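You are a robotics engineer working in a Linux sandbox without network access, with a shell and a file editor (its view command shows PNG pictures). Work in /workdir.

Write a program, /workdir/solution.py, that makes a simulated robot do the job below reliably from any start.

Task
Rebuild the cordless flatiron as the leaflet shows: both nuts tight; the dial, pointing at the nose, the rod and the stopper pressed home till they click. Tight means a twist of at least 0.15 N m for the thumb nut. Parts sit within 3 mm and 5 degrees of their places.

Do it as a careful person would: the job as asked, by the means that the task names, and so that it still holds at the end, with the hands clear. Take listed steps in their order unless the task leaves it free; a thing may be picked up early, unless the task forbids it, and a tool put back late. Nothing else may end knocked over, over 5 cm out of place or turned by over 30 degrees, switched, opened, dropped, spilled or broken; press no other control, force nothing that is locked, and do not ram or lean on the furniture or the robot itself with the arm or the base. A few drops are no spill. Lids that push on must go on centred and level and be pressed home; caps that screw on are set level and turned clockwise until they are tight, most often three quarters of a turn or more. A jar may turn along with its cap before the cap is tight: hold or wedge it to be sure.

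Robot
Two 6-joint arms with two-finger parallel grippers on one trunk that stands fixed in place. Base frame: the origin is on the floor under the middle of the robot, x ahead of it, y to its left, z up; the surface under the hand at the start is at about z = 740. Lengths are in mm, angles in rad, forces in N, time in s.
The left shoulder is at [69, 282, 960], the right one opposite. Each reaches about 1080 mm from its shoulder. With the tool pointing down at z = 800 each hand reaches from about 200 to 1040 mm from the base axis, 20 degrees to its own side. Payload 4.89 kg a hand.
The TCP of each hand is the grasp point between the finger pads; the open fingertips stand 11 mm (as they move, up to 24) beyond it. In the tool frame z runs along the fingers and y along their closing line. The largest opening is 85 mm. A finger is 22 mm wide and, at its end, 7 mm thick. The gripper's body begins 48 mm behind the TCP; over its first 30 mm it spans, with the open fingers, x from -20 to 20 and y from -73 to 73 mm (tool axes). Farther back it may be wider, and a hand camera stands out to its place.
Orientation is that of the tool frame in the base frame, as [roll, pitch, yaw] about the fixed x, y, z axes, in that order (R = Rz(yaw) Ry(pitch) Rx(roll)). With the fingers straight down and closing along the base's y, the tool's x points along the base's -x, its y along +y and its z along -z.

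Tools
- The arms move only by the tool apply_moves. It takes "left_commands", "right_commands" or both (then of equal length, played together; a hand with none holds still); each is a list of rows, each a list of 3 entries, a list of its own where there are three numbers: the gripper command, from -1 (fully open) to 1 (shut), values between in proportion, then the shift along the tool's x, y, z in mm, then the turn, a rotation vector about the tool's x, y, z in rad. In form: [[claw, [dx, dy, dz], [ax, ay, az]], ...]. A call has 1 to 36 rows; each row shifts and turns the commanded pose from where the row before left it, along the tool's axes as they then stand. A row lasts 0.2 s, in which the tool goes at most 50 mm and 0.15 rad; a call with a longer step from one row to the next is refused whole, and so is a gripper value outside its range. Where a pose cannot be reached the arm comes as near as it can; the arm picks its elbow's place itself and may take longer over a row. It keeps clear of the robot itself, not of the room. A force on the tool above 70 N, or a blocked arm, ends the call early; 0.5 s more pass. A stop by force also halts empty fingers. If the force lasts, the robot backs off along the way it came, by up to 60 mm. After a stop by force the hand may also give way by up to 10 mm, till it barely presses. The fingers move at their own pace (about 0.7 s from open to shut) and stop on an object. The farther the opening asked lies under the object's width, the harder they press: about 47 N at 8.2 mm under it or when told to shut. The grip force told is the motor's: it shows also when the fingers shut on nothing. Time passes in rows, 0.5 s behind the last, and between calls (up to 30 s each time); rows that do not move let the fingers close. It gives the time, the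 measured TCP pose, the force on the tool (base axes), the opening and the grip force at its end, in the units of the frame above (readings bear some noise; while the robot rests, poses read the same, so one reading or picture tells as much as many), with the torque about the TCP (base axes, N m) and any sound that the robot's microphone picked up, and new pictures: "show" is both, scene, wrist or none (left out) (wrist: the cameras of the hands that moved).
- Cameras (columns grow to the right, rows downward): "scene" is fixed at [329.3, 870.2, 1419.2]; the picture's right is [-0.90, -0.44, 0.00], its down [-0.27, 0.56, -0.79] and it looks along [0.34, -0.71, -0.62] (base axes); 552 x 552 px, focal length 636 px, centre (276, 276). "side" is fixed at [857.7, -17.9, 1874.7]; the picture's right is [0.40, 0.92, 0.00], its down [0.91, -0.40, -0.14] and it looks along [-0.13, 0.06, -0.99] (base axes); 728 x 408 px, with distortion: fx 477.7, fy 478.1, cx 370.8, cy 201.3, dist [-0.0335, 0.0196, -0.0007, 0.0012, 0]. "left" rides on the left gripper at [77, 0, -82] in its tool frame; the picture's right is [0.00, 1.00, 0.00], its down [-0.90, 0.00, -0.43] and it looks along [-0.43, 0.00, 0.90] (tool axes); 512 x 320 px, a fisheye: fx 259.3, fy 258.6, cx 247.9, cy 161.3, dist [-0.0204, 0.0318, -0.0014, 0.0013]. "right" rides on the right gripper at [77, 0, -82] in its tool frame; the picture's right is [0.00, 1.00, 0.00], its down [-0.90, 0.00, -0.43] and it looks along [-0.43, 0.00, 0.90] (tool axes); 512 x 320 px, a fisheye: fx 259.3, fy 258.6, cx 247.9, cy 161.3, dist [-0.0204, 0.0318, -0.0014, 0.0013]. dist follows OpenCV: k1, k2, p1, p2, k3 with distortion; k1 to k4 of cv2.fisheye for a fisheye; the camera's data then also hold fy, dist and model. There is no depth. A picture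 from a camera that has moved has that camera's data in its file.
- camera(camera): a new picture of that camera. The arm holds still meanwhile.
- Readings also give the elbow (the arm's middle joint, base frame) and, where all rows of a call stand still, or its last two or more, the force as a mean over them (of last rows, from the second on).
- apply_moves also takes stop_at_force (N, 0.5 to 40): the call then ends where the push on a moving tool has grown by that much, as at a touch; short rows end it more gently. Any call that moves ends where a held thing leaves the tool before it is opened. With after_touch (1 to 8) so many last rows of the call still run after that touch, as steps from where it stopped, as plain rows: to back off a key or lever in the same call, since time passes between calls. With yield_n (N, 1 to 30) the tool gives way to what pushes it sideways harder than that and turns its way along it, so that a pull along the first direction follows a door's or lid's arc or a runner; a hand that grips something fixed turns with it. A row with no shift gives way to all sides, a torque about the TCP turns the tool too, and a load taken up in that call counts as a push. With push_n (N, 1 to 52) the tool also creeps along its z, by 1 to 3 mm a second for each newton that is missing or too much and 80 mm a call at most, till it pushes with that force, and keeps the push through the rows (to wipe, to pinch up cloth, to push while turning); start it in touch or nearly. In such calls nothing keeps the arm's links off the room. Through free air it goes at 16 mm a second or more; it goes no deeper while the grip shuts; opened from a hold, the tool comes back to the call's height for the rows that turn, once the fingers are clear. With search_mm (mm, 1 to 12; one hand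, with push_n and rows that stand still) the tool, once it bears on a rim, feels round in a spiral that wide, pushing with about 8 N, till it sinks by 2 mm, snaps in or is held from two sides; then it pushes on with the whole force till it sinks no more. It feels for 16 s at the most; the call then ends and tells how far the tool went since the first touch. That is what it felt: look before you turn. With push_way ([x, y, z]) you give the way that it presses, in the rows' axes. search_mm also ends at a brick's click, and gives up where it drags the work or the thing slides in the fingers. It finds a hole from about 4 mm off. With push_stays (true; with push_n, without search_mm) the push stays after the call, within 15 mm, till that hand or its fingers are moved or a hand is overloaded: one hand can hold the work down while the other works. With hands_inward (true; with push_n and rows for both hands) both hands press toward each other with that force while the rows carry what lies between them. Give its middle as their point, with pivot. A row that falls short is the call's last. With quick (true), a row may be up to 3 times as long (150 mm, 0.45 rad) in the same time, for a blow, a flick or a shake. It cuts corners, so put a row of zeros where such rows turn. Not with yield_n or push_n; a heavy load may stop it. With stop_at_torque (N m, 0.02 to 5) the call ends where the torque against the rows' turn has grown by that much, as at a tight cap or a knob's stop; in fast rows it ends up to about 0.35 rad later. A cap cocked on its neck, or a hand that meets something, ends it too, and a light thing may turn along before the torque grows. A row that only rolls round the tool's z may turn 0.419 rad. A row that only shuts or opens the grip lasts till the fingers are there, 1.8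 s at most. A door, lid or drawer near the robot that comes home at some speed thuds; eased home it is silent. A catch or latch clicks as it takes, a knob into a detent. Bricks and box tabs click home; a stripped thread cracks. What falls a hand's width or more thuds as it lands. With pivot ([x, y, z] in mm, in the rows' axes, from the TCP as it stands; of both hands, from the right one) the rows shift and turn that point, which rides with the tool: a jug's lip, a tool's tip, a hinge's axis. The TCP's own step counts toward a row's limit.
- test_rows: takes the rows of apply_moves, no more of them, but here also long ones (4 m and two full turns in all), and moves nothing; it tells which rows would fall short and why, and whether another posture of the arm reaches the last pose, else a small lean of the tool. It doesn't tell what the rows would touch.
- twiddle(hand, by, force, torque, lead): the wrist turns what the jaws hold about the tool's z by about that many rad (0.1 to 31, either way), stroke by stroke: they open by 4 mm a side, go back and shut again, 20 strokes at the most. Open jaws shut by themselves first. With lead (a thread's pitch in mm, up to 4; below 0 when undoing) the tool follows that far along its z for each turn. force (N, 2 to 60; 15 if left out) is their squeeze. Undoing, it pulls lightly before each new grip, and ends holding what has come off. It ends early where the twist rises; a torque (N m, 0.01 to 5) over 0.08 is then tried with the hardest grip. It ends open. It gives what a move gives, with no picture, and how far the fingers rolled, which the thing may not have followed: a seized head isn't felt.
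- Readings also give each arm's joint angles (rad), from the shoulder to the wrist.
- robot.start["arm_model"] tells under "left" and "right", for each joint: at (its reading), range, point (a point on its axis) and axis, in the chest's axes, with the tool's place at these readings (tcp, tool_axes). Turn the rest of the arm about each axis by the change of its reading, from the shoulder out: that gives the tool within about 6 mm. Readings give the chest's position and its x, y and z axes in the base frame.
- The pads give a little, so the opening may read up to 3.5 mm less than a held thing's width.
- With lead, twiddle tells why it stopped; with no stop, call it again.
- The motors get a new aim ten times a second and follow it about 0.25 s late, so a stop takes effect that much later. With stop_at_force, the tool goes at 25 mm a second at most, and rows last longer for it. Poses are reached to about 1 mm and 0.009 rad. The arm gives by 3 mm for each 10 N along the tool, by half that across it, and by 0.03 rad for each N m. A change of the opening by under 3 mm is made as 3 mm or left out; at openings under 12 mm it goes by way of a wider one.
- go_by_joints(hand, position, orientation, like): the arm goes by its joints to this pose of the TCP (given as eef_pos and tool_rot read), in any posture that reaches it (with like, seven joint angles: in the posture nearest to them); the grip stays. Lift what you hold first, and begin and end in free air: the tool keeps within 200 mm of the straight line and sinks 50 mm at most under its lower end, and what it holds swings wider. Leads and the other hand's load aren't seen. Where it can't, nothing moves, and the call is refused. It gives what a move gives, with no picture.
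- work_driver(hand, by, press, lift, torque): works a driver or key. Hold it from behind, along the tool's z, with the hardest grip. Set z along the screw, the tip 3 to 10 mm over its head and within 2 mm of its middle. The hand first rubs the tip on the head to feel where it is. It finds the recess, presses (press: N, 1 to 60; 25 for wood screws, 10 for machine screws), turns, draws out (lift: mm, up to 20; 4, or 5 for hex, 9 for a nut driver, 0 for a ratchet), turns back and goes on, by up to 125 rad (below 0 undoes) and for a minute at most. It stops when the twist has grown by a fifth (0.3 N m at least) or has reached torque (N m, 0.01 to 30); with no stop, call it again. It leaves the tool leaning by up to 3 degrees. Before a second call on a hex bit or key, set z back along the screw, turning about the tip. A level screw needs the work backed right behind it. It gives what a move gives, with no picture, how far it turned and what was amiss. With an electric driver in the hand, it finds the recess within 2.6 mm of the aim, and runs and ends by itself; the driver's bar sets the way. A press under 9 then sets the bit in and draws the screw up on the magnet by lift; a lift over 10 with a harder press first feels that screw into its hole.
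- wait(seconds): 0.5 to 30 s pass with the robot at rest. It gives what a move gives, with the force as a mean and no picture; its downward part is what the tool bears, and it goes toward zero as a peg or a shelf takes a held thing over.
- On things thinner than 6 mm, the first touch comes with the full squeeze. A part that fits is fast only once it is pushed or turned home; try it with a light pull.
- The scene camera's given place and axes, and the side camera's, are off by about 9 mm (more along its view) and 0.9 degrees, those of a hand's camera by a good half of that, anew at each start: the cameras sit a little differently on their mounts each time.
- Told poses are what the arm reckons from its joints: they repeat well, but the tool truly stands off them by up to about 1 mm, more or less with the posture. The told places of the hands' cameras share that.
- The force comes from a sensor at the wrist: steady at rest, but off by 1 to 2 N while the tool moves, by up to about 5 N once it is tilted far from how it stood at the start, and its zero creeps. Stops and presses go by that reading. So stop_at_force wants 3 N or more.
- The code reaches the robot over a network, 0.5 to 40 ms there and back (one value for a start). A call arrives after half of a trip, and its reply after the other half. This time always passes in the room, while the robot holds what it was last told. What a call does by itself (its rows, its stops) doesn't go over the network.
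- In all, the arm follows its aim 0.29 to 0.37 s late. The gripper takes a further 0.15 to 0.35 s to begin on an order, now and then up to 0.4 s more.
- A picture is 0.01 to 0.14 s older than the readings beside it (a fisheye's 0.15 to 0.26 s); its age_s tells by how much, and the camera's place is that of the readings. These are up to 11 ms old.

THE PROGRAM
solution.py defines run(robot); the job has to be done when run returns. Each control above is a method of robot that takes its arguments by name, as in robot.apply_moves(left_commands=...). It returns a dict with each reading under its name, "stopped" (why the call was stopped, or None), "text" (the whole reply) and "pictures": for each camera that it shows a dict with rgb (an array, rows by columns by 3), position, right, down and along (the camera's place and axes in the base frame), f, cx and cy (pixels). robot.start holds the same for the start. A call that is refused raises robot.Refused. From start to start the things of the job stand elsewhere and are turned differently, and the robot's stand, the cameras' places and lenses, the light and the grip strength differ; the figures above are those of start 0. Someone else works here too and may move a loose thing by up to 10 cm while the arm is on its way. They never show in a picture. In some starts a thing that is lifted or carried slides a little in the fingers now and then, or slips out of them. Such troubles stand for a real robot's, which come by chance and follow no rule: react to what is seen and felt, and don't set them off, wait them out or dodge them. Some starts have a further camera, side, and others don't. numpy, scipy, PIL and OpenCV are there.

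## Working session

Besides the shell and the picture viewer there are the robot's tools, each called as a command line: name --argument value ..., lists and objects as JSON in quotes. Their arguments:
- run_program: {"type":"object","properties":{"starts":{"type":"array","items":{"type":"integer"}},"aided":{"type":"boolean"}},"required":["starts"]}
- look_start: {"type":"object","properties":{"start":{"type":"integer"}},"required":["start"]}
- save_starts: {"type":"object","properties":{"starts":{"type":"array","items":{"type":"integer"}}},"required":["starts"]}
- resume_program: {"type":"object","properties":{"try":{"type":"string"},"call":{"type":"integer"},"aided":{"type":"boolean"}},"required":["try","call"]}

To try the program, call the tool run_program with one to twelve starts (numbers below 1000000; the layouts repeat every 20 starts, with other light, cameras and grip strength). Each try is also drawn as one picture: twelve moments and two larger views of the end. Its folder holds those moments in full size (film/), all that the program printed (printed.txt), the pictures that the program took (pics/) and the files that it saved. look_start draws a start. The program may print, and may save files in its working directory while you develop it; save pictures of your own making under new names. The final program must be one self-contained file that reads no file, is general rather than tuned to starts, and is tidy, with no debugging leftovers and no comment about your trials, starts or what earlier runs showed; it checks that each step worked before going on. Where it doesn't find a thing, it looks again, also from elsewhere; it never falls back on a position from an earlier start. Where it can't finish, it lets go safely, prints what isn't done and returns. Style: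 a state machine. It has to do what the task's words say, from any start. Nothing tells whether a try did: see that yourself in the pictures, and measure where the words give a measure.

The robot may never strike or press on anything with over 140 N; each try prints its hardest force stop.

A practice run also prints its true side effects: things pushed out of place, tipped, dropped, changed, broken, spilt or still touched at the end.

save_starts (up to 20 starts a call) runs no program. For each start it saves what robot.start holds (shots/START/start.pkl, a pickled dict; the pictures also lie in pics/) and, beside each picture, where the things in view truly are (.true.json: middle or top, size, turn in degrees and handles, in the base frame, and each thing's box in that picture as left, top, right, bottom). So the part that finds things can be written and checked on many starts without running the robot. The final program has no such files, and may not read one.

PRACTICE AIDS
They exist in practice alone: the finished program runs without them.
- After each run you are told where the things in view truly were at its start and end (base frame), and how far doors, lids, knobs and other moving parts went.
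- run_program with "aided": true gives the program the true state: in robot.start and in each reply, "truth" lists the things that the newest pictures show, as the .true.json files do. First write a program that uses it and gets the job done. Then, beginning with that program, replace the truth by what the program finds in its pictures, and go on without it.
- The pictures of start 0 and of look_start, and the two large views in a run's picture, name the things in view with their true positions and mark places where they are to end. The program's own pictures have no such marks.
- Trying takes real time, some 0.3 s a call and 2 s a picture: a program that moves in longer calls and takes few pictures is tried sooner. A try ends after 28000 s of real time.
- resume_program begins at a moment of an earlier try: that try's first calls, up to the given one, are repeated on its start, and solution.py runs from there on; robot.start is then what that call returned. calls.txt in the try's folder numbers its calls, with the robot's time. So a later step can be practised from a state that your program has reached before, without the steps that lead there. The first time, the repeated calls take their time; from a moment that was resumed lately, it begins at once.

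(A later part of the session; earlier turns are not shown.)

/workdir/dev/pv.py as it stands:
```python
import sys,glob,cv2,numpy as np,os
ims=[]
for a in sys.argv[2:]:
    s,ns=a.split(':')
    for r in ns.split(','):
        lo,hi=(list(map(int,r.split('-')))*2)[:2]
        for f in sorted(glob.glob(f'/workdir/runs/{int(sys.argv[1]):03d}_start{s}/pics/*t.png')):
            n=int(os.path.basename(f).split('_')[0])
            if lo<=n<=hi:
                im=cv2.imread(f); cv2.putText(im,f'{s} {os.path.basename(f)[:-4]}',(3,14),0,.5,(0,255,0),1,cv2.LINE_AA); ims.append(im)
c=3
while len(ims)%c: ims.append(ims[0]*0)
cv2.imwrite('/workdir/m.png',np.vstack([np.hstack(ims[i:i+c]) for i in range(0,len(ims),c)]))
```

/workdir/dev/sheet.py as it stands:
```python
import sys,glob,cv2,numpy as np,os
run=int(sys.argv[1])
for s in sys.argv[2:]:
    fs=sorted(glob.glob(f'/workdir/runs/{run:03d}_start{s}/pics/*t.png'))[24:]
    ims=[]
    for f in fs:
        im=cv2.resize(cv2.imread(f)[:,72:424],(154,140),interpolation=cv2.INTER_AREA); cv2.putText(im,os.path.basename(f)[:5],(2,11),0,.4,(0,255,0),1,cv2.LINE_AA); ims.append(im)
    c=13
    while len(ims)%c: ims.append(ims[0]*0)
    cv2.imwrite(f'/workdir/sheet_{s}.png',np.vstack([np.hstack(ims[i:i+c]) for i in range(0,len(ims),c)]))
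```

run_program --starts '[600,601,602,603,604,605,606,607]'

```text
start 600: the program ran to its end; ended at 1196 s after 549 calls; force stops 0; side effects: none; picture: runs/020_start600/film.png
truly, at the start (base frame, mm): soleplate middle [755.0, 92.0, 795.0], turned -172.0 degrees; steam gasket middle [698.0, -230.0, 751.0], turned 9.0 degrees; iron skirt middle [782.0, 363.0, 759.0], turned 16.0 degrees; water tank middle [687.0, 455.0, 773.0], turned 16.0 degrees; heel block middle [660.0, 545.0, 767.0], turned -43.0 degrees; iron handle middle [891.0, -202.0, 754.0], turned -78.0 degrees; thermostat dial middle [750.0, -166.0, 752.0], turned -78.0 degrees; thumb nut middle [665.0, -84.0, 748.0], turned 87.0 degrees; thumb nut middle [828.0, -216.0, 754.0], turned -78.0 degrees; anti-scale rod middle [739.0, -276.0, 754.0], turned 40.0 degrees; filler stopper middle [681.0, -275.0, 757.0], turned 168.0 degrees; fittings tray middle [793.0, -223.0, 753.0], turned -78.0 degrees; housing tray middle [768.0, 411.0, 745.0], turned -74.0 degrees
truly, at the end (base frame, mm): soleplate middle [588.0, 55.0, 795.0], turned -3.0 degrees; steam gasket middle [568.0, 56.0, 755.0], turned 12.0 degrees; iron skirt middle [589.0, 55.0, 763.0], turned -3.0 degrees; water tank middle [538.0, 58.0, 797.0], turned -3.0 degrees; heel block middle [686.0, 50.0, 797.0], turned -3.0 degrees; iron handle middle [614.0, 54.0, 833.0], turned -3.0 degrees; thermostat dial middle [627.0, 53.0, 777.0], turned -2.0 degrees; thumb nut middle [686.0, 50.0, 849.0], turned -14.0 degrees; thumb nut middle [540.0, 58.0, 849.0], turned -108.0 degrees; anti-scale rod middle [568.0, 57.0, 831.0], turned 166.0 degrees; filler stopper middle [508.0, 60.0, 801.0], turned 40.0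 degrees
The iron is rebuilt: both nuts are tight; the dial, the stopper and the rod have clicked.

start 601: the program ran to its end; ended at 1184 s after 539 calls; force stops 0; side effects: none; picture: runs/020_start601/film.png
truly, at the start (base frame, mm): soleplate middle [727.0, 29.0, 795.0], turned 12.0 degrees; steam gasket middle [541.0, -274.0, 750.0], turned -68.0 degrees; iron skirt middle [725.0, 261.0, 759.0], turned 22.0 degrees; water tank middle [621.0, 343.0, 773.0], turned 22.0 degrees; heel block middle [732.0, 482.0, 767.0], turned -1.0 degrees; iron handle middle [835.0, -313.0, 754.0], turned -78.0 degrees; thermostat dial middle [679.0, -273.0, 752.0], turned 159.0 degrees; thumb nut middle [771.0, -410.0, 754.0], turned -167.0 degrees; thumb nut middle [679.0, -380.0, 754.0], turned -62.0 degrees; anti-scale rod middle [750.0, -376.0, 754.0], turned -51.0 degrees; filler stopper middle [624.0, -422.0, 755.0], turned -81.0 degrees; housing tray middle [706.0, 307.0, 745.0], turned -68.0 degrees; fittings tray middle [737.0, -332.0, 753.0], turned -78.0 degrees
truly, at the end (base frame, mm): soleplate middle [602.0, -1.0, 795.0], turned 0.0 degrees; steam gasket middle [583.0, -1.0, 755.0], turned 14.0 degrees; iron skirt middle [603.0, -1.0, 763.0], turned -1.0 degrees; water tank middle [552.0, -1.0, 797.0], turned -1.0 degrees; heel block middle [701.0, -1.0, 797.0], turned -1.0 degrees; iron handle middle [628.0, -1.0, 833.0], turned 0.0 degrees; thermostat dial middle [641.0, -1.0, 777.0], turned 0.0 degrees; thumb nut middle [554.0, -1.0, 849.0], turned -171.0 degrees; thumb nut middle [701.0, -2.0, 849.0], turned 151.0 degrees; anti-scale rod middle [583.0, -1.0, 831.0], turned -172.0 degrees; filler stopper middle [523.0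, 0.0, 801.0], turned 136.0 degrees; housing tray middle [706.0, 307.0, 745.0], turned -68.0 degrees
The iron is rebuilt: both nuts are tight; the dial, the stopper and the rod have clicked.

start 602: the program ran to its end; ended at 1166 s after 517 calls; force stops 0; side effects: none; picture: runs/020_start602/film.png
truly, at the start (base frame, mm): soleplate middle [589.0, -43.0, 795.0], turned -173.0 degrees; steam gasket middle [529.0, -492.0, 751.0], turned 54.0 degrees; iron skirt middle [639.0, 218.0, 759.0], turned 13.0 degrees; water tank middle [548.0, 315.0, 773.0], turned 13.0 degrees; heel block middle [575.0, 446.0, 767.0], turned 76.0 degrees; iron handle middle [730.0, -339.0, 754.0], turned -78.0 degrees; thermostat dial middle [566.0, -284.0, 752.0], turned -165.0 degrees; thumb nut middle [579.0, -329.0, 754.0], turned 15.0 degrees; thumb nut middle [671.0, -429.0, 754.0], turned -72.0 degrees; anti-scale rod middle [556.0, -488.0, 756.0], turned 70.0 degrees; filler stopper middle [503.0, -408.0, 755.0], turned -77.0 degrees; housing tray middle [626.0, 267.0, 745.0], turned -77.0 degrees; fittings tray middle [632.0, -360.0, 753.0], turned -78.0 degrees; leaflet middle [885.0, -44.0, 873.0], turned -90.0 degrees
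truly, at the end (base frame, mm): soleplate middle [604.0, -15.0, 795.0], turned -5.0 degrees; steam gasket middle [584.0, -14.0, 755.0], turned 46.0 degrees; iron skirt middle [605.0, -15.0, 763.0], turned -5.0 degrees; water tank middle [554.0, -10.0, 797.0], turned -6.0 degrees; heel block middle [703.0, -25.0, 797.0], turned -6.0 degrees; iron handle middle [630.0, -18.0, 833.0], turned -5.0 degrees; thermostat dial middle [643.0, -19.0, 777.0], turned -4.0 degrees; thumb nut middle [702.0, -24.0, 849.0], turned -11.0 degrees; thumb nut middle [556.0, -11.0, 849.0], turned -79.0 degrees; anti-scale rod middle [584.0, -14.0, 831.0], turned 179.0 degrees; filler stopper middle [525.0, -7.0, 801.0], turned 165.0 degrees; fittings tray middle [632.0, -360.0, 753.0], turned -78.0 degrees; housing tray middle [626.0, 267.0, 745.0], turned -77.0 degrees; pink napkin middle [355.0, 681.0, 760.0], its own corners [[352.0, 669.0, 740.0], [341.0, 628.0, 741.0], [415.0, 624.0, 741.0], [378.0, 756.0, 741.0]], 20% lying open; yellow napkin middle [545.0, 638.0, 754.0], its own corners [[605.0, 729.0, 752.0], [556.0, 674.0, 741.0], [474.0, 528.0, 742.0], [518.0, 703.0, 741.0]], 29% lying open
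The iron is rebuilt: both nuts are tight; the dial, the stopper and the rod have clicked.

start 603: the program ran to its end; ended at 1196 s after 551 calls; force stops 0; side effects: none; picture: runs/020_start603/film.png
truly, at the start (base frame, mm): soleplate middle [786.0, -41.0, 795.0], turned -12.0 degrees; steam gasket middle [720.0, -266.0, 751.0], turned -74.0 degrees; iron skirt middle [844.0, 261.0, 759.0], turned 12.0 degrees; water tank middle [755.0, 360.0, 773.0], turned 12.0 degrees; heel block middle [740.0, 475.0, 767.0], turned 39.0 degrees; iron handle middle [932.0, -278.0, 754.0], turned -74.0 degrees; thermostat dial middle [803.0, -320.0, 752.0], turned -53.0 degrees; thumb nut middle [698.0, -183.0, 748.0], turned 84.0 degrees; thumb nut middle [996.0, -239.0, 748.0], turned 10.0 degrees; anti-scale rod middle [786.0, -439.0, 756.0], turned 58.0 degrees; filler stopper middle [732.0, -404.0, 757.0], turned 118.0 degrees
truly, at the end (base frame, mm): soleplate middle [601.0, -1.0, 795.0], turned -2.0 degrees; steam gasket middle [581.0, -1.0, 755.0], turned -74.0 degrees; iron skirt middle [602.0, -1.0, 763.0], turned -2.0 degrees; water tank middle [551.0, 1.0, 797.0], turned -3.0 degrees; heel block middle [700.0, -5.0, 797.0], turned -2.0 degrees; iron handle middle [627.0, -2.0, 833.0], turned -2.0 degrees; thermostat dial middle [640.0, -3.0, 777.0], turned -2.0 degrees; thumb nut middle [700.0, -5.0, 849.0], turned 19.0 degrees; thumb nut middle [553.0, 1.0, 849.0], turned -23.0 degrees; anti-scale rod middle [582.0, 0.0, 831.0], turned -160.0 degrees; filler stopper middle [521.0, 2.0, 801.0], turned -67.0 degrees
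The iron is rebuilt: both nuts are tight; the dial, the stopper and the rod have clicked.

start 604: the program ran to its end; ended at 1100 s after 484 calls; force stops 0; side effects: none; picture: runs/020_start604/film.png
truly, at the start (base frame, mm): soleplate middle [713.0, 103.0, 795.0], turned 12.0 degrees; steam gasket middle [635.0, -391.0, 745.0], turned 92.0 degrees; iron skirt middle [732.0, 311.0, 759.0], turned 7.0 degrees; water tank middle [652.0, 418.0, 773.0], turned 7.0 degrees; heel block middle [729.0, 451.0, 773.0], turned -28.0 degrees; iron handle middle [884.0, -237.0, 754.0], turned -78.0 degrees; thermostat dial middle [764.0, -254.0, 752.0], turned -92.0 degrees; thumb nut middle [728.0, -127.0, 748.0], turned -150.0 degrees; thumb nut middle [796.0, -158.0, 754.0], turned 164.0 degrees; anti-scale rod middle [828.0, -285.0, 754.0], turned -121.0 degrees; filler stopper middle [664.0, -336.0, 757.0], turned -119.0 degrees; fittings tray middle [786.0, -257.0, 753.0], turned -78.0 degrees
truly, at the end (base frame, mm): soleplate middle [601.0, 0.0, 795.0], turned -1.0 degrees; steam gasket middle [581.0, 0.0, 755.0], turned 86.0 degrees; iron skirt middle [601.0, 0.0, 763.0], turned -1.0 degrees; water tank middle [551.0, 1.0, 797.0], turned -1.0 degrees; heel block middle [700.0, -1.0, 797.0], turned 178.0 degrees; iron handle middle [627.0, 0.0, 833.0], turned 0.0 degrees; thermostat dial middle [640.0, -1.0, 777.0], turned 1.0 degrees; thumb nut middle [700.0, -1.0, 849.0], turned -135.0 degrees; thumb nut middle [553.0, 0.0, 849.0], turned 131.0 degrees; anti-scale rod middle [581.0, 0.0, 831.0], turned 169.0 degrees; filler stopper middle [521.0, 1.0, 801.0], turned -64.0 degrees
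The iron is rebuilt: both nuts are tight; the dial, the stopper and the rod have clicked.

start 605: the program ran to its end; ended at 1154 s after 494 calls; force stops 0; side effects: none; picture: runs/020_start605/film.png
truly, at the start (base frame, mm): soleplate middle [727.0, -50.0, 795.0], turned 113.0 degrees; steam gasket middle [646.0, -369.0, 751.0], turned -3.0 degrees; iron skirt middle [765.0, 220.0, 759.0], turned -179.0 degrees; water tank middle [672.0, 432.0, 767.0], turned -15.0 degrees; heel block middle [790.0, 326.0, 773.0], turned 50.0 degrees; iron handle middle [874.0, -351.0, 754.0], turned -82.0 degrees; thermostat dial middle [724.0, -388.0, 752.0], turned 20.0 degrees; thumb nut middle [714.0, -274.0, 754.0], turned 37.0 degrees; thumb nut middle [802.0, -394.0, 754.0], turned 71.0 degrees; anti-scale rod middle [808.0, -469.0, 754.0], turned 143.0 degrees; filler stopper middle [665.0, -417.0, 755.0], turned 84.0 degrees; housing tray middle [769.0, 246.0, 745.0], turned -90.0 degrees
truly, at the end (base frame, mm): soleplate middle [596.0, -15.0, 795.0], turned 0.0 degrees; steam gasket middle [575.0, -15.0, 755.0], turned -3.0 degrees; iron skirt middle [596.0, -15.0, 763.0], turned 0.0 degrees; water tank middle [545.0, -16.0, 797.0], turned 0.0 degrees; heel block middle [695.0, -15.0, 797.0], turned 0.0 degrees; iron handle middle [622.0, -15.0, 833.0], turned 0.0 degrees; thermostat dial middle [635.0, -15.0, 777.0], turned 1.0 degrees; thumb nut middle [695.0, -15.0, 849.0], turned -80.0 degrees; thumb nut middle [548.0, -15.0, 849.0], turned 54.0 degrees; anti-scale rod middle [576.0, -15.0, 831.0], turned -170.0 degrees; filler stopper middle [516.0, -15.0, 801.0], turned -59.0 degrees
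The iron is rebuilt: both nuts are tight; the dial, the stopper and the rod have clicked.

start 606: the program ran to its end; ended at 1101 s after 512 calls; force stops 0; side effects: none; picture: runs/020_start606/film.png
truly, at the start (base frame, mm): soleplate middle [651.0, 66.0, 795.0], turned -16.0 degrees; steam gasket middle [652.0, -281.0, 751.0], turned -12.0 degrees; iron skirt middle [721.0, 312.0, 759.0], turned 8.0 degrees; water tank middle [639.0, 416.0, 773.0], turned 8.0 degrees; heel block middle [688.0, 531.0, 767.0], turned 160.0 degrees; iron handle middle [837.0, -228.0, 754.0], turned -76.0 degrees; thermostat dial middle [710.0, -260.0, 752.0], turned 73.0 degrees; thumb nut middle [759.0, -180.0, 754.0], turned -76.0 degrees; thumb nut middle [774.0, -243.0, 754.0], turned -76.0 degrees; anti-scale rod middle [706.0, -389.0, 756.0], turned -79.0 degrees; filler stopper middle [642.0, -384.0, 755.0], turned 1.0 degrees; housing tray middle [713.0, 361.0, 745.0], turned -82.0 degrees; fittings tray middle [740.0, -252.0, 753.0], turned -76.0 degrees
truly, at the end (base frame, mm): soleplate middle [602.0, 0.0, 795.0], turned -2.0 degrees; steam gasket middle [582.0, 0.0, 755.0], turned 31.0 degrees; iron skirt middle [603.0, 0.0, 763.0], turned -2.0 degrees; water tank middle [552.0, 2.0, 797.0], turned -2.0 degrees; heel block middle [701.0, -4.0, 797.0], turned 178.0 degrees; iron handle middle [628.0, -1.0, 833.0], turned -2.0 degrees; thermostat dial middle [641.0, -2.0, 777.0], turned -2.0 degrees; thumb nut middle [554.0, 1.0, 849.0], turned -124.0 degrees; thumb nut middle [701.0, -4.0, 849.0], turned -175.0 degrees; anti-scale rod middle [582.0, 0.0, 831.0], turned 131.0 degrees; filler stopper middle [522.0, 3.0, 801.0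], turned 41.0 degrees; housing tray middle [713.0, 361.0, 745.0], turned -82.0 degrees
The iron is rebuilt: both nuts are tight; the dial, the stopper and the rod have clicked.

start 607: the program ran to its end; ended at 1119 s after 517 calls; force stops 0; side effects: none; picture: runs/020_start607/film.png
truly, at the start (base frame, mm): soleplate middle [652.0, 158.0, 795.0], turned -8.0 degrees; steam gasket middle [548.0, -237.0, 751.0], turned 51.0 degrees; iron skirt middle [670.0, 364.0, 759.0], turned 8.0 degrees; water tank middle [589.0, 470.0, 773.0], turned 8.0 degrees; heel block middle [670.0, 507.0, 773.0], turned 135.0 degrees; iron handle middle [770.0, -179.0, 754.0], turned -77.0 degrees; thermostat dial middle [601.0, -143.0, 752.0], turned -156.0 degrees; thumb nut middle [724.0, -289.0, 754.0], turned -103.0 degrees; thumb nut middle [661.0, -111.0, 754.0], turned -145.0 degrees; anti-scale rod middle [684.0, -250.0, 754.0], turned -98.0 degrees; filler stopper middle [571.0, -330.0, 755.0], turned 51.0 degrees; fittings tray middle [673.0, -202.0, 753.0], turned -77.0 degrees; housing tray middle [663.0, 414.0, 745.0], turned -82.0 degrees
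truly, at the end (base frame, mm): soleplate middle [586.0, 51.0, 795.0], turned -1.0 degrees; steam gasket middle [566.0, 51.0, 755.0], turned 49.0 degrees; iron skirt middle [587.0, 51.0, 763.0], turned -1.0 degrees; water tank middle [535.0, 52.0, 797.0], turned -1.0 degrees; heel block middle [685.0, 48.0, 797.0], turned -2.0 degrees; iron handle middle [612.0, 50.0, 833.0], turned -1.0 degrees; thermostat dial middle [625.0, 50.0, 777.0], turned 0.0 degrees; thumb nut middle [538.0, 52.0, 849.0], turned -139.0 degrees; thumb nut middle [685.0, 49.0, 849.0], turned 126.0 degrees; anti-scale rod middle [566.0, 51.0, 831.0], turned -173.0 degrees; filler stopper middle [506.0, 53.0, 801.0], turned -136.0 degrees; housing tray middle [663.0, 414.0, 745.0], turned -82.0 degrees; fittings tray middle [673.0, -202.0, 753.0], turned -77.0 degrees
The iron is rebuilt: both nuts are tight; the dial, the stopper and the rod have clicked.
```

```bash
cd /workdir; python dev/sheet.py 20 600 601 602 603 604 605 606 607; for s in 600 601 602 603 604 605 606 607; do echo $s $(ls runs/020_start$s/pics/*t.png | wc -l); done; grep -n -i "heel" solution.py; ls /workdir /workdir/dev | head -120
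```

```text
600 136
601 128
602 128
603 133
604 122
605 124
606 125
607 127
241:# its x runs from the nose to the heel, with 0 at the (front) hole.
250:def sole_outline(nose, heel, scale=1.0):
251:    return list(zip(np.linspace(nose, heel, len(SOLE_WIDTHS)), scale * SOLE_WIDTHS))
281:HEEL = Shape(
370:    "heel block": Kind(HEEL, WHITE, 40, np.pi, upsets=(ON_END, ON_LEFT, UPSIDE_DOWN), painted=0.3),
490:    "heel block": Part(grasps((0, 0, 45), 32.8, (90, 270), straight(20, 12))
/workdir:
dev
m.png
m_scene0.png
m_scene1.png
pics
runs
sheet_600.png
sheet_601.png
sheet_602.png
sheet_603.png
sheet_604.png
sheet_605.png
sheet_606.png
sheet_607.png
sheet_608.png
sheet_609.png
sheet_610.png
sheet_611.png
sheet_612.png
sheet_613.png
sheet_614.png
sheet_615.png
sheet_616.png
sheet_617.png
sheet_618.png
sheet_619.png
sheet_a.png
sheet_b.png
shots
solution.py
start0
summ.py

/workdir/dev:
aside.py
b1.py
b2.py
build.sh
c1.py
c1_0.pkl
c1_1.pkl
c2.py
c2_0.pkl
c2_1.pkl
c3.py
c4.py
c5.py
c6.py
cal_left.pkl
cal_right.pkl
col.py
data.py
dbg.py
drop.py
ds
ds.py
e1.py
e1_0.txt
e1_1.txt
e2.py
e3.py
e4.py
ed.py
fake.py
fr.py
g1.py
g2.py
gask.pkl
h1.py
k1.py
k2.py
k3.py
k4.py
k5.py
k6.py
lg.py
lib0.py
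mk.py
mont.py
mont2.py
mount0.pkl
mount1.pkl
mount10.pkl
mount14.pkl
mount16.pkl
mount18.pkl
mount2.pkl
mount3.pkl
mount4.pkl
mount5.pkl
mount8.pkl
mount9.pkl
n1.py
n2.py
n3.py
n3.txt
n4.py
n5.py
off.py
pl.py
probe.py
pv.py
refine.py
rn.py
rv.py
s1.py
s2.py
s2_0.pkl
s2_1.pkl
s3.py
s4.py
s5.py
s5_0.pkl
s5_1.pkl
sheet.py
sl.py
sm.py
sol.py
sr.py
```

View /workdir/sheet_616.png

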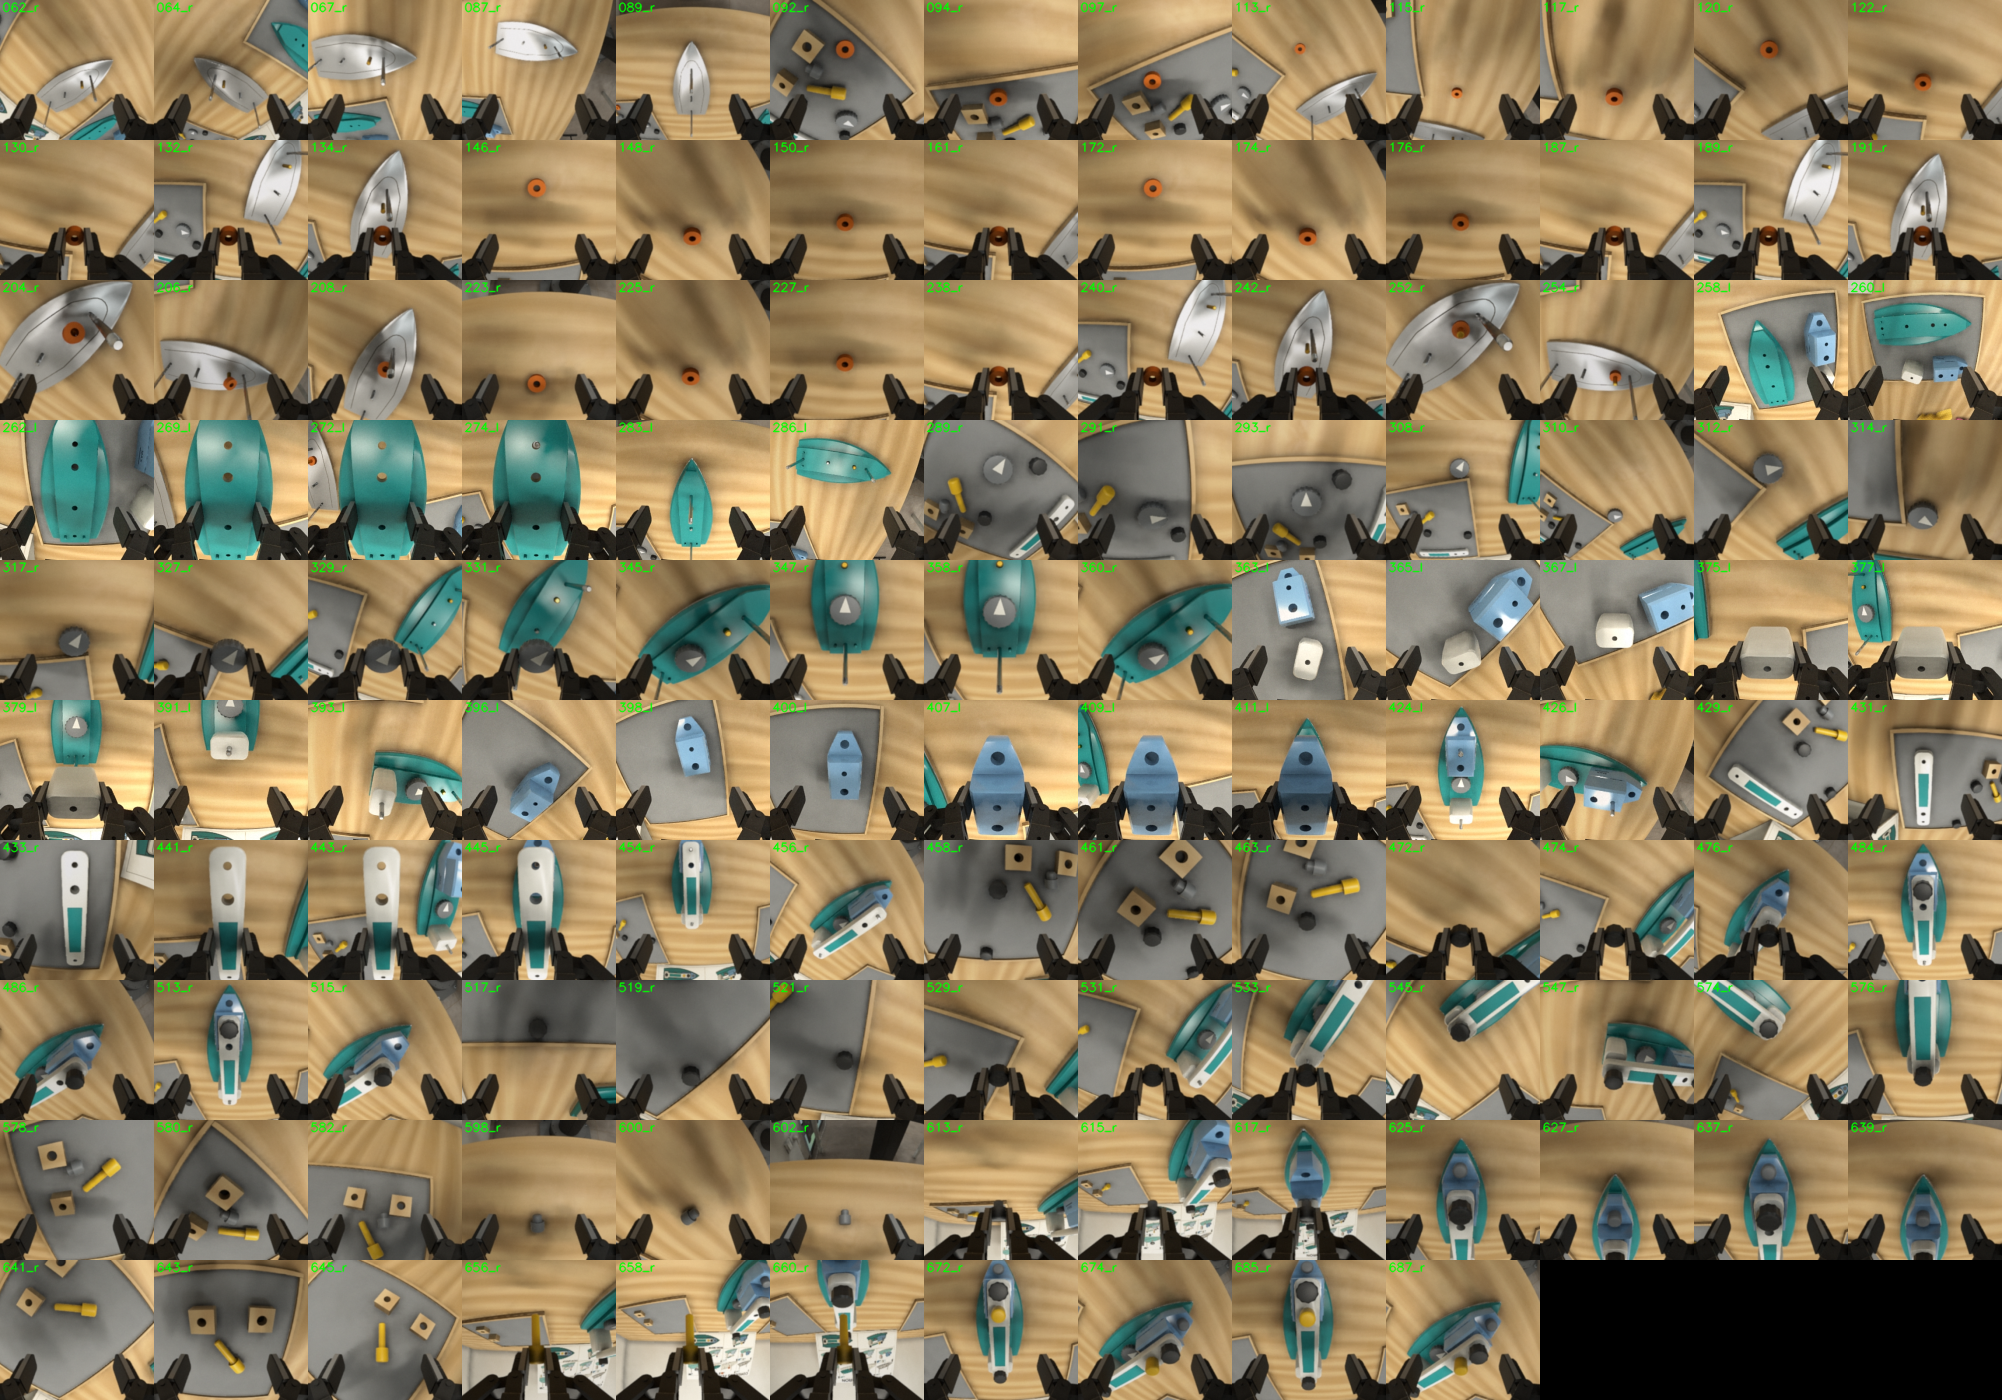

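```bash
cd /workdir; cat > dev/groups.py <<'E'
import glob,cv2,numpy as np,os
for d in sorted(glob.glob('runs/020_*'))+sorted(glob.glob('runs/019_*')):
    fs=sorted(glob.glob(d+'/pics/*t.png'))
    ref={}
    for side in 'lr':
        g=np.median([cv2.imread(f,0) for f in fs[:24] if os.path.basename(f)[4]==side],0)
        m=(g<70); m[:200]=0; m[250:]=0; ref[side]=m
    groups=[]; last=-99
    for f in fs[24:]:
        b=os.path.basename(f); n=int(b[:3]); im=cv2.imread(f,0)
        o='o' if (im[ref[b[4]]]<85).mean()>0.8 else 'H'
        if n-last>5: groups.append([n,''])
        groups[-1][1]+=o; last=n
    print(d[-3:],' '.join(f"{n}:{g if len(set(g))>1 else g[0]+str(len(g))}" for n,g in groups))
E
python dev/groups.py
```

```text
600 63:o2 84:o7 118:o5 135:H3 151:o5 169:H3 184:o5 203:H3 218:o2 231:o5 252:H3 269:o5 288:H3 302:o5 322:H3 339:o5 358:o5 374:H3 389:o2 419:o5 434:H3 447:o2 473:o5 498:o3 509:H3 524:o2 537:o5 561:o3 575:H3 588:o2 599:o2
601 62:o3 87:o5 112:o3 135:o3 157:o3 169:H3 187:o5 208:H3 225:o5 243:H3 261:o2 274:o5 292:H3 309:o5 325:H3 342:o5 362:H3 379:o5 397:H3 410:o2 440:o5 458:H3 472:o2 501:o5 518:H3 531:o2 543:o5 558:H3 575:o2 588:o2
602 62:o3 87:o5 109:H3 127:o5 146:H3 164:o5 183:H3 200:o2 214:o5 235:H3 249:o5 268:H3 282:o5 302:H3 316:o5 335:H3 349:o2 376:o5 395:H3 410:o2 437:o8 466:o3 477:H3 490:o2 501:o5 525:o3 540:H3 556:o2 567:o2
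603 62:o3 84:o5 105:o5 126:H3 141:oHooo 162:H3 179:o5 200:H3 213:o2 226:o5 244:H3 258:o5 277:H3 294:o5 315:H3 330:o5 355:o3 369:H3 385:o2 412:o5 427:H3 443:o2 472:o5 496:o3 508:H3 523:o2 534:o5 556:o3 570:H3 589:o2 602:o2
604 62:o3 84:o5 104:H3 119:o5 141:H3 159:o5 177:H3 194:o2 208:o5 227:H3 242:o5 260:H3 274:o5 295:H3 311:o5 326:H3 341:o2 370:o5 386:H3 398:o2 427:o5 449:o3 460:H3 475:o2 488:o5 506:H3 520:o2 532:o2
605 62:o3 84:o5 103:H3 118:o5 140:H3 154:o5 172:H3 188:o2 201:o5 222:H3 239:o5 258:H3 272:o5 289:H3 303:o5 319:H3 332:o2 358:o5 375:H3 388:o2 414:o4 432:o3 447:H3 460:o2 473:o5 497:o3 512:H3 528:o2 542:o2
606 62:o3 84:o5 105:H3 123:o5 145:H3 159:o5 180:H3 194:o2 207:o5 228:H3 243:o5 260:H3 277:o5 298:H3 311:o5 330:H3 346:o2 376:o5 392:H3 404:o2 434:o5 459:o3 471:H3 486:o2 499:o5 522:o3 534:H3 547:o2 561:o2
607 60:o3 86:o5 108:H3 127:o5 149:o5 169:H3 187:o5 207:H3 223:o2 237:o5 254:H3 268:o5 284:H3 301:o5 321:H3 338:o5 357:H3 370:o2 397:o5 416:H3 431:o2 461:o5 485:o3 497:H3 511:o2 523:o5 539:H3 555:o2 568:o2
608 62:o3 87:o5 109:H3 127:o5 146:H3 161:o5 179:H3 195:o2 208:o5 225:H3 243:o5 262:H3 276:o5 293:H3 310:o5 327:H3 343:o2 373:o5 390:H3 402:o2 431:o5 449:H3 462:o2 475:o5 494:H3 510:o2 521:o2
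609 62:o3 84:o5 103:H3 122:o5 144:H3 158:o5 176:H3 189:o2 203:o5 221:H3 235:o5 251:H3 268:o5 289:H3 303:o5 322:H3 334:o2 364:o5 381:H3 393:o2 422:o4 437:o3 450:H3 465:o2 476:o5 501:o3 515:H3 532:o2 543:o2
610 62:o3 85:o5 104:H3 121:o5 142:H3 160:o5 182:H3 195:o2 209:o5 231:o5 247:H3 263:o5 283:H3 298:o5 318:H3 335:o5 351:H3 366:o2 393:o5 408:H3 421:o2 450:o5 474:o3 486:H3 500:o3 511:H3 524:o2 536:o5 558:o3 570:H3 583:o2 597:o2
611 62:o3 87:o5 108:H3 123:o5 142:H3 160:o5 182:H3 197:o2 210:o5 231:H3 249:o5 268:H3 285:o5 302:H3 318:o5 337:H3 352:o2 382:o5 401:H3 416:o2 446:o4 464:o3 476:H3 491:o2 502:o5 521:H3 535:o2 549:o2
612 62:o3 87:o5 107:o3 120:H3 135:o5 153:H3 168:o5 189:H3 207:o2 220:o5 237:H3 251:o5 271:H3 285:o5 305:H3 319:o5 335:H3 347:o2 374:o5 393:H3 406:o2 435:o5 456:o3 471:H3 486:o2 498:o5 513:H3 528:o2 540:o2
613 62:o3 84:o5 102:H3 121:o5 139:H1 150:o3 170:o5 193:o3 208:H2 220:o3 232:H3 247:o5 268:H3 284:o2 298:o5 322:o5 338:H3 355:o5 374:H3 391:o5 410:H3 423:o5 442:H3 455:o2 481:o5 496:H3 512:o2 541:o5 565:o3 577:H1 586:o3 600:H3 615:o2 626:o5 651:o3 664:o3 684:o3 699:H3 715:o2 728:o2
614 62:o3 87:o5 108:H3 127:o5 146:H3 161:o5 182:H3 198:o2 213:o5 230:H1 240:o3 252:H3 266:o5 285:H3 299:o5 319:H3 336:o5 355:H3 369:o2 399:o5 414:H3 430:o2 456:o4 472:o2 486:o3 497:H3 512:o2 524:o5 549:o3 563:H2 574:o3 586:H3 599:o2 611:o2
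615 62:o3 85:o5 103:H3 119:o5 141:H3 155:o5 173:H3 189:o2 203:o5 223:H3 239:o5 259:H3 276:o5 294:H3 311:o5 330:H3 343:o2 373:o5 392:H3 405:o2 432:o5 455:o3 469:H3 484:o2 496:o5 520:o3 535:H3 551:o2 562:o2
616 62:o3 87:o5 113:o5 130:H3 146:o3 161:H1 172:o3 187:H3 204:o3 223:o3 238:H3 252:o5 269:H3 283:o5 308:o5 327:H3 345:o2 358:o5 375:H3 391:o5 407:H3 424:o5 441:H3 454:o5 472:H3 484:o2 513:o5 529:H3 545:o2 574:o5 598:o3 613:H3 625:o2 637:o5 656:H3 672:o2 685:o2
617 62:o3 87:o5 105:H3 123:o5 142:H3 160:o5 181:H3 197:o2 211:o5 229:H3 246:o5 263:H3 277:o5 298:H3 315:o5 330:H3 346:o2 376:o5 391:H3 407:o2 436:o5 462:o3 473:H3 487:o2 499:o5 514:H3 531:o2 543:o2
618 62:o3 84:o5 103:H3 118:o5 138:H3 155:o5 173:H3 189:o2 204:o5 221:H3 239:o5 258:H3 275:o5 296:H3 309:o5 328:H3 344:o2 374:o5 393:H3 405:o2 433:o5 458:o3 469:H3 481:o2 494:o5 512:H3 526:o2 537:o2
619 62:o3 88:o5 112:o5 133:H1 143:o3 155:H3 173:o5 194:H3 209:o5 230:H3 248:o2 260:o5 281:H3 295:o5 311:H3 325:o5 342:H3 358:o5 374:H3 390:o2 417:o5 435:H3 449:o2 479:o5 497:H3 513:o2 524:o5 545:o3 560:H3 573:o2 586:o2
```

```bash
cd /workdir; cat > dev/rows.py <<'E'
import sys,glob,cv2,numpy as np,os
rows=[]
for a in sys.argv[2:]:
    s,n=a.split(':'); fs=sorted(glob.glob(f'runs/0*_start{s}/pics/*t.png'))
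    i=[int(os.path.basename(f)[:3]) for f in fs].index(int(n)); r=[]
    for f in fs[i-2:i+6]:
        im=cv2.resize(cv2.imread(f),(248,155),interpolation=cv2.INTER_AREA); cv2.putText(im,s+' '+os.path.basename(f)[:5],(2,11),0,.4,(0,255,0),1,cv2.LINE_AA); r.append(im)
    rows.append(np.hstack(r))
cv2.imwrite(sys.argv[1],np.vstack(rows))
E
python dev/rows.py rows_a.png 600:84 600:118 600:358 603:105 607:149 610:231 619:112 601:112 601:157; sed -n 55,85p runs/020_start600/calls.txt | tr '\n' ';'; sed -n 281,286p solution.py
```

```text
55 99.5 s apply_moves;56 100.3 s apply_moves;57 103.2 s apply_moves;58 104.7 s apply_moves;59 105.7 s apply_moves;60 111.3 s apply_moves;61 113.1 s apply_moves;62 114.3 s apply_moves;63 116.0 s apply_moves;64 117.5 s apply_moves;65 119.2 s apply_moves;66 121.0 s apply_moves;67 121.0 s camera;68 124.7 s apply_moves;69 124.8 s camera;70 128.4 s apply_moves;71 128.4 s camera;72 132.1 s apply_moves;73 132.1 s camera;74 135.5 s apply_moves;75 135.5 s camera;76 138.0 s apply_moves;77 138.0 s camera;78 142.6 s apply_moves;79 142.6 s camera;80 144.3 s apply_moves;81 145.2 s apply_moves;82 146.1 s apply_moves;83 146.9 s apply_moves;84 147.8 s apply_moves;85 150.7 s apply_moves;HEEL = Shape(
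    [mirrored((0, rounded(-17, 17, 26, 6.5)), (52.4, rounded(-15.9, 15.9, 24.5, 7)),
              (55, rounded(-14.5, 14.5, 23, 5.6)))],
    [*bore(3.3, 55), circle(2.9, 0, 0, 16)[::-1], circle(2.9, 0, 0, -16)[::-1]], spacing=3)

HANDLE = Shape(
```

View /workdir/rows_a.png

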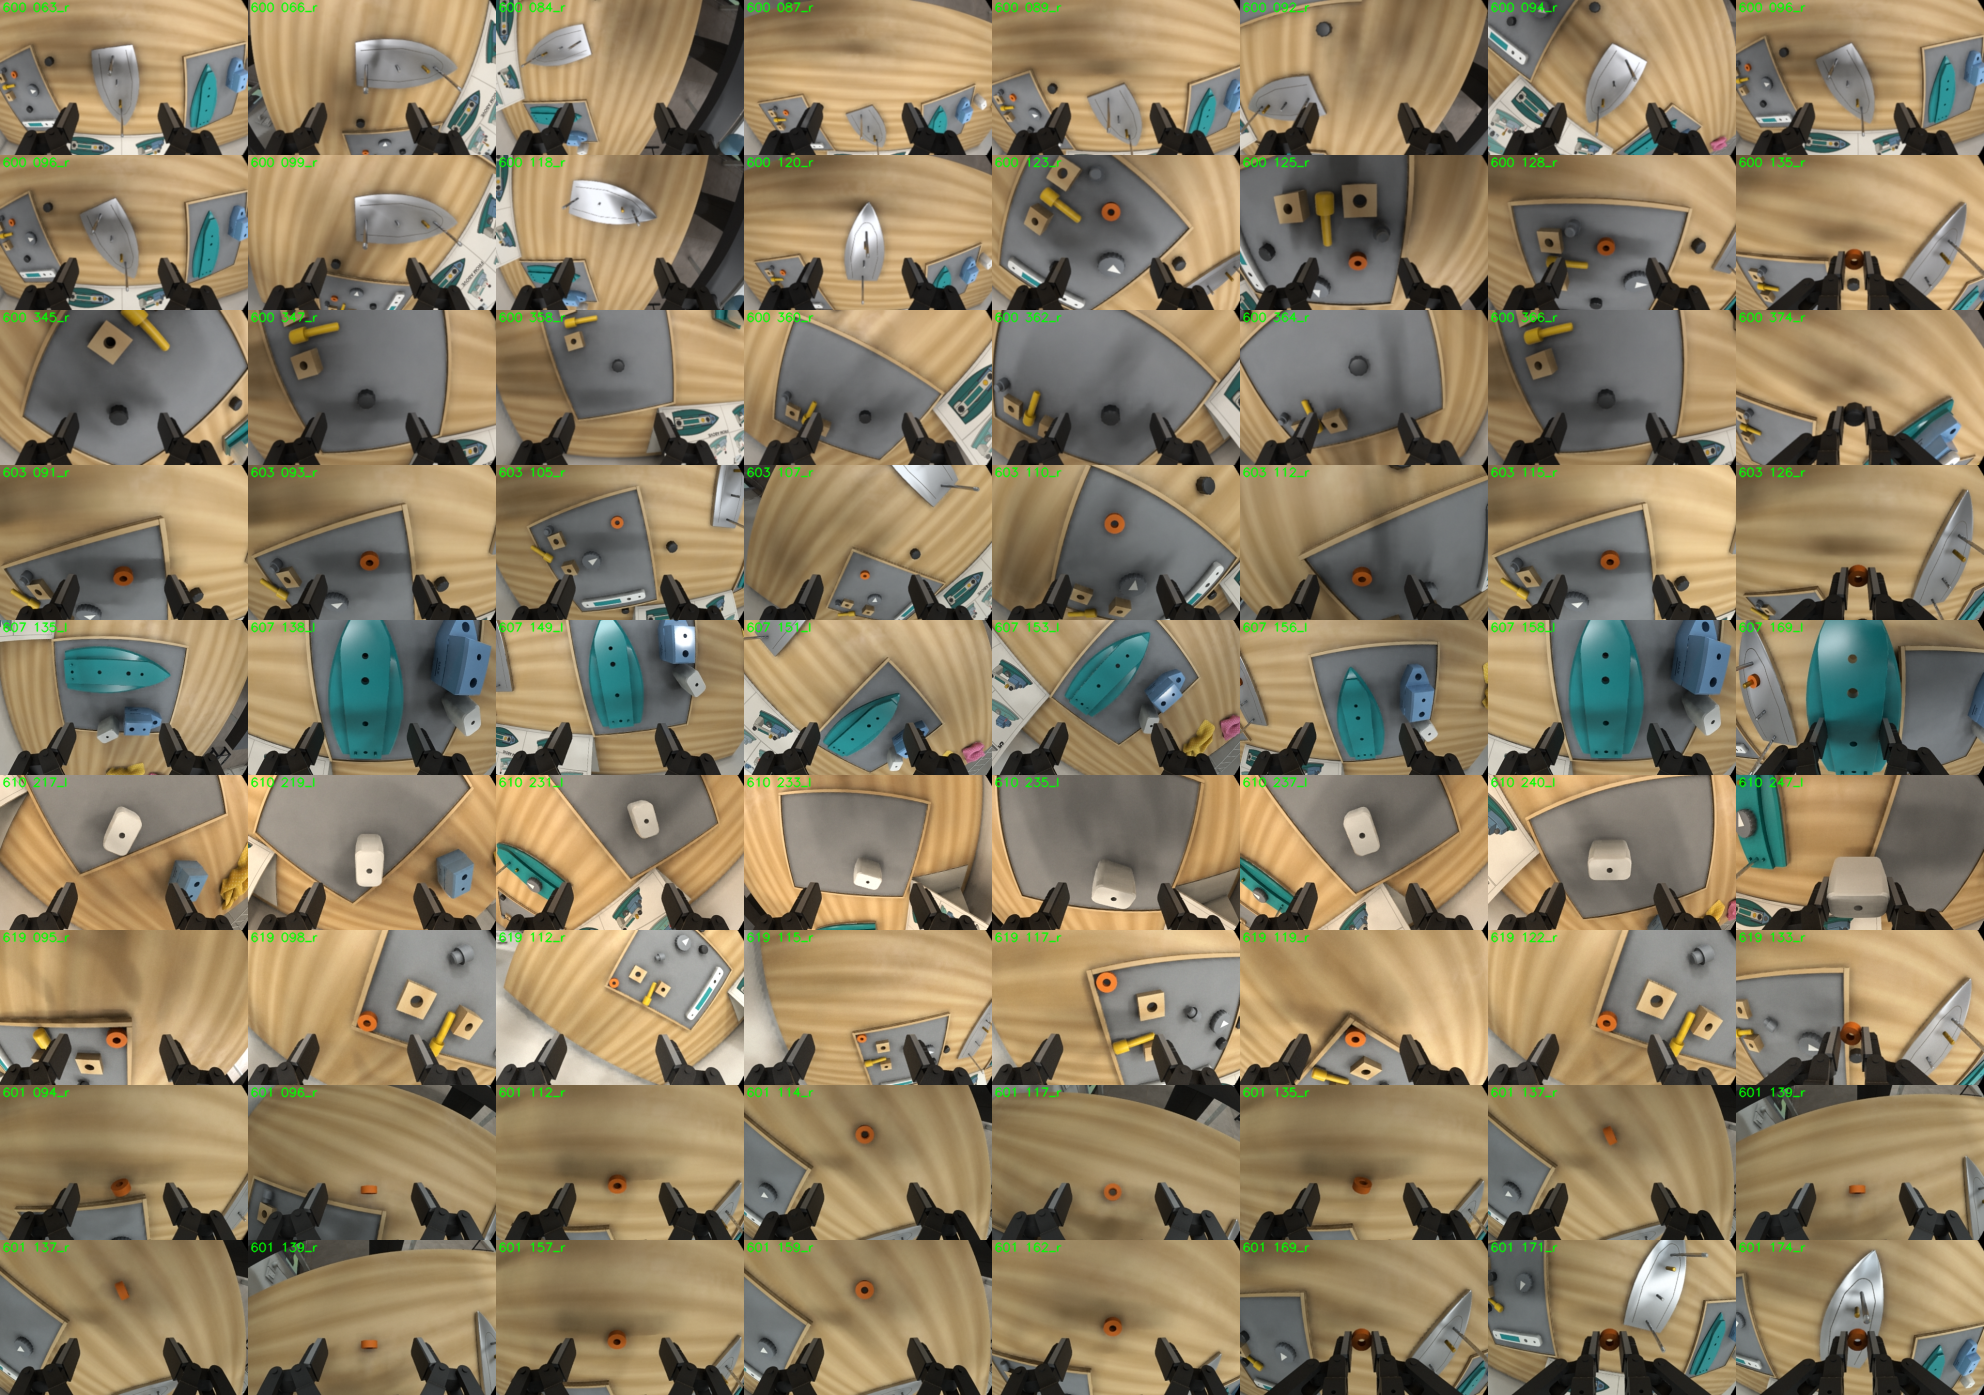

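```bash
cd /workdir; python dev/pv.py 20 604:227,242-245 605:222,239-242; rm -f sheet_*.png rows_a.png; md5sum solution.py runs/019_start608/solution.py runs/020_start600/solution.py; python -m py_compile solution.py && echo compiles; rm -rf __pycache__; grep -n -i "truth\|open(\|pickle\|imread\|imwrite\|np.load\|sleep" solution.py; grep -n "^import\|^from\|^NUT_TORQUE" solution.py
```

```text
7148b108e09d06bacf536d7872932a85  solution.py
7148b108e09d06bacf536d7872932a85  runs/019_start608/solution.py
7148b108e09d06bacf536d7872932a85  runs/020_start600/solution.py
compiles
9:import itertools
10:from contextlib import contextmanager, suppress
11:from dataclasses import dataclass
12:from enum import Enum, auto
13:from functools import cached_property, lru_cache
15:import cv2
16:import numpy as np
17:from scipy.spatial import ConvexHull
18:from scipy.spatial.transform import Rotation
1658:NUT_TORQUE = 0.25
```

View /workdir/m.png

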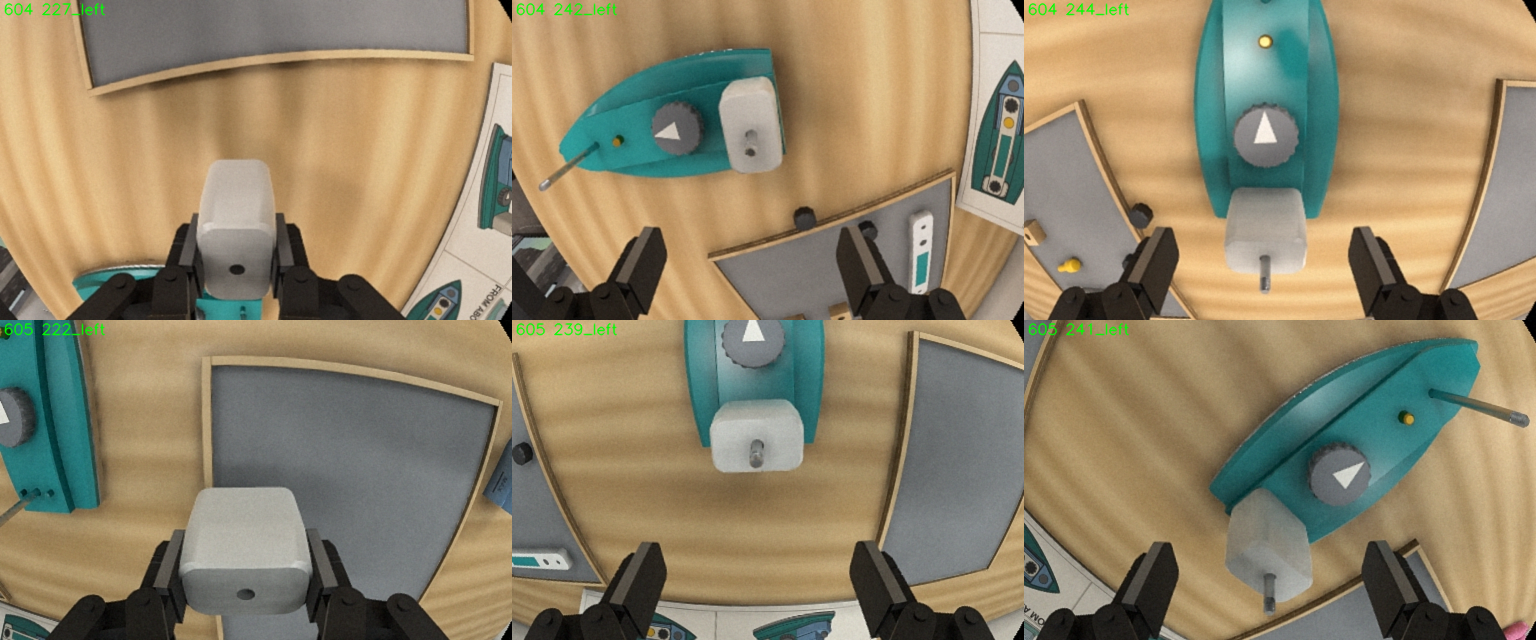

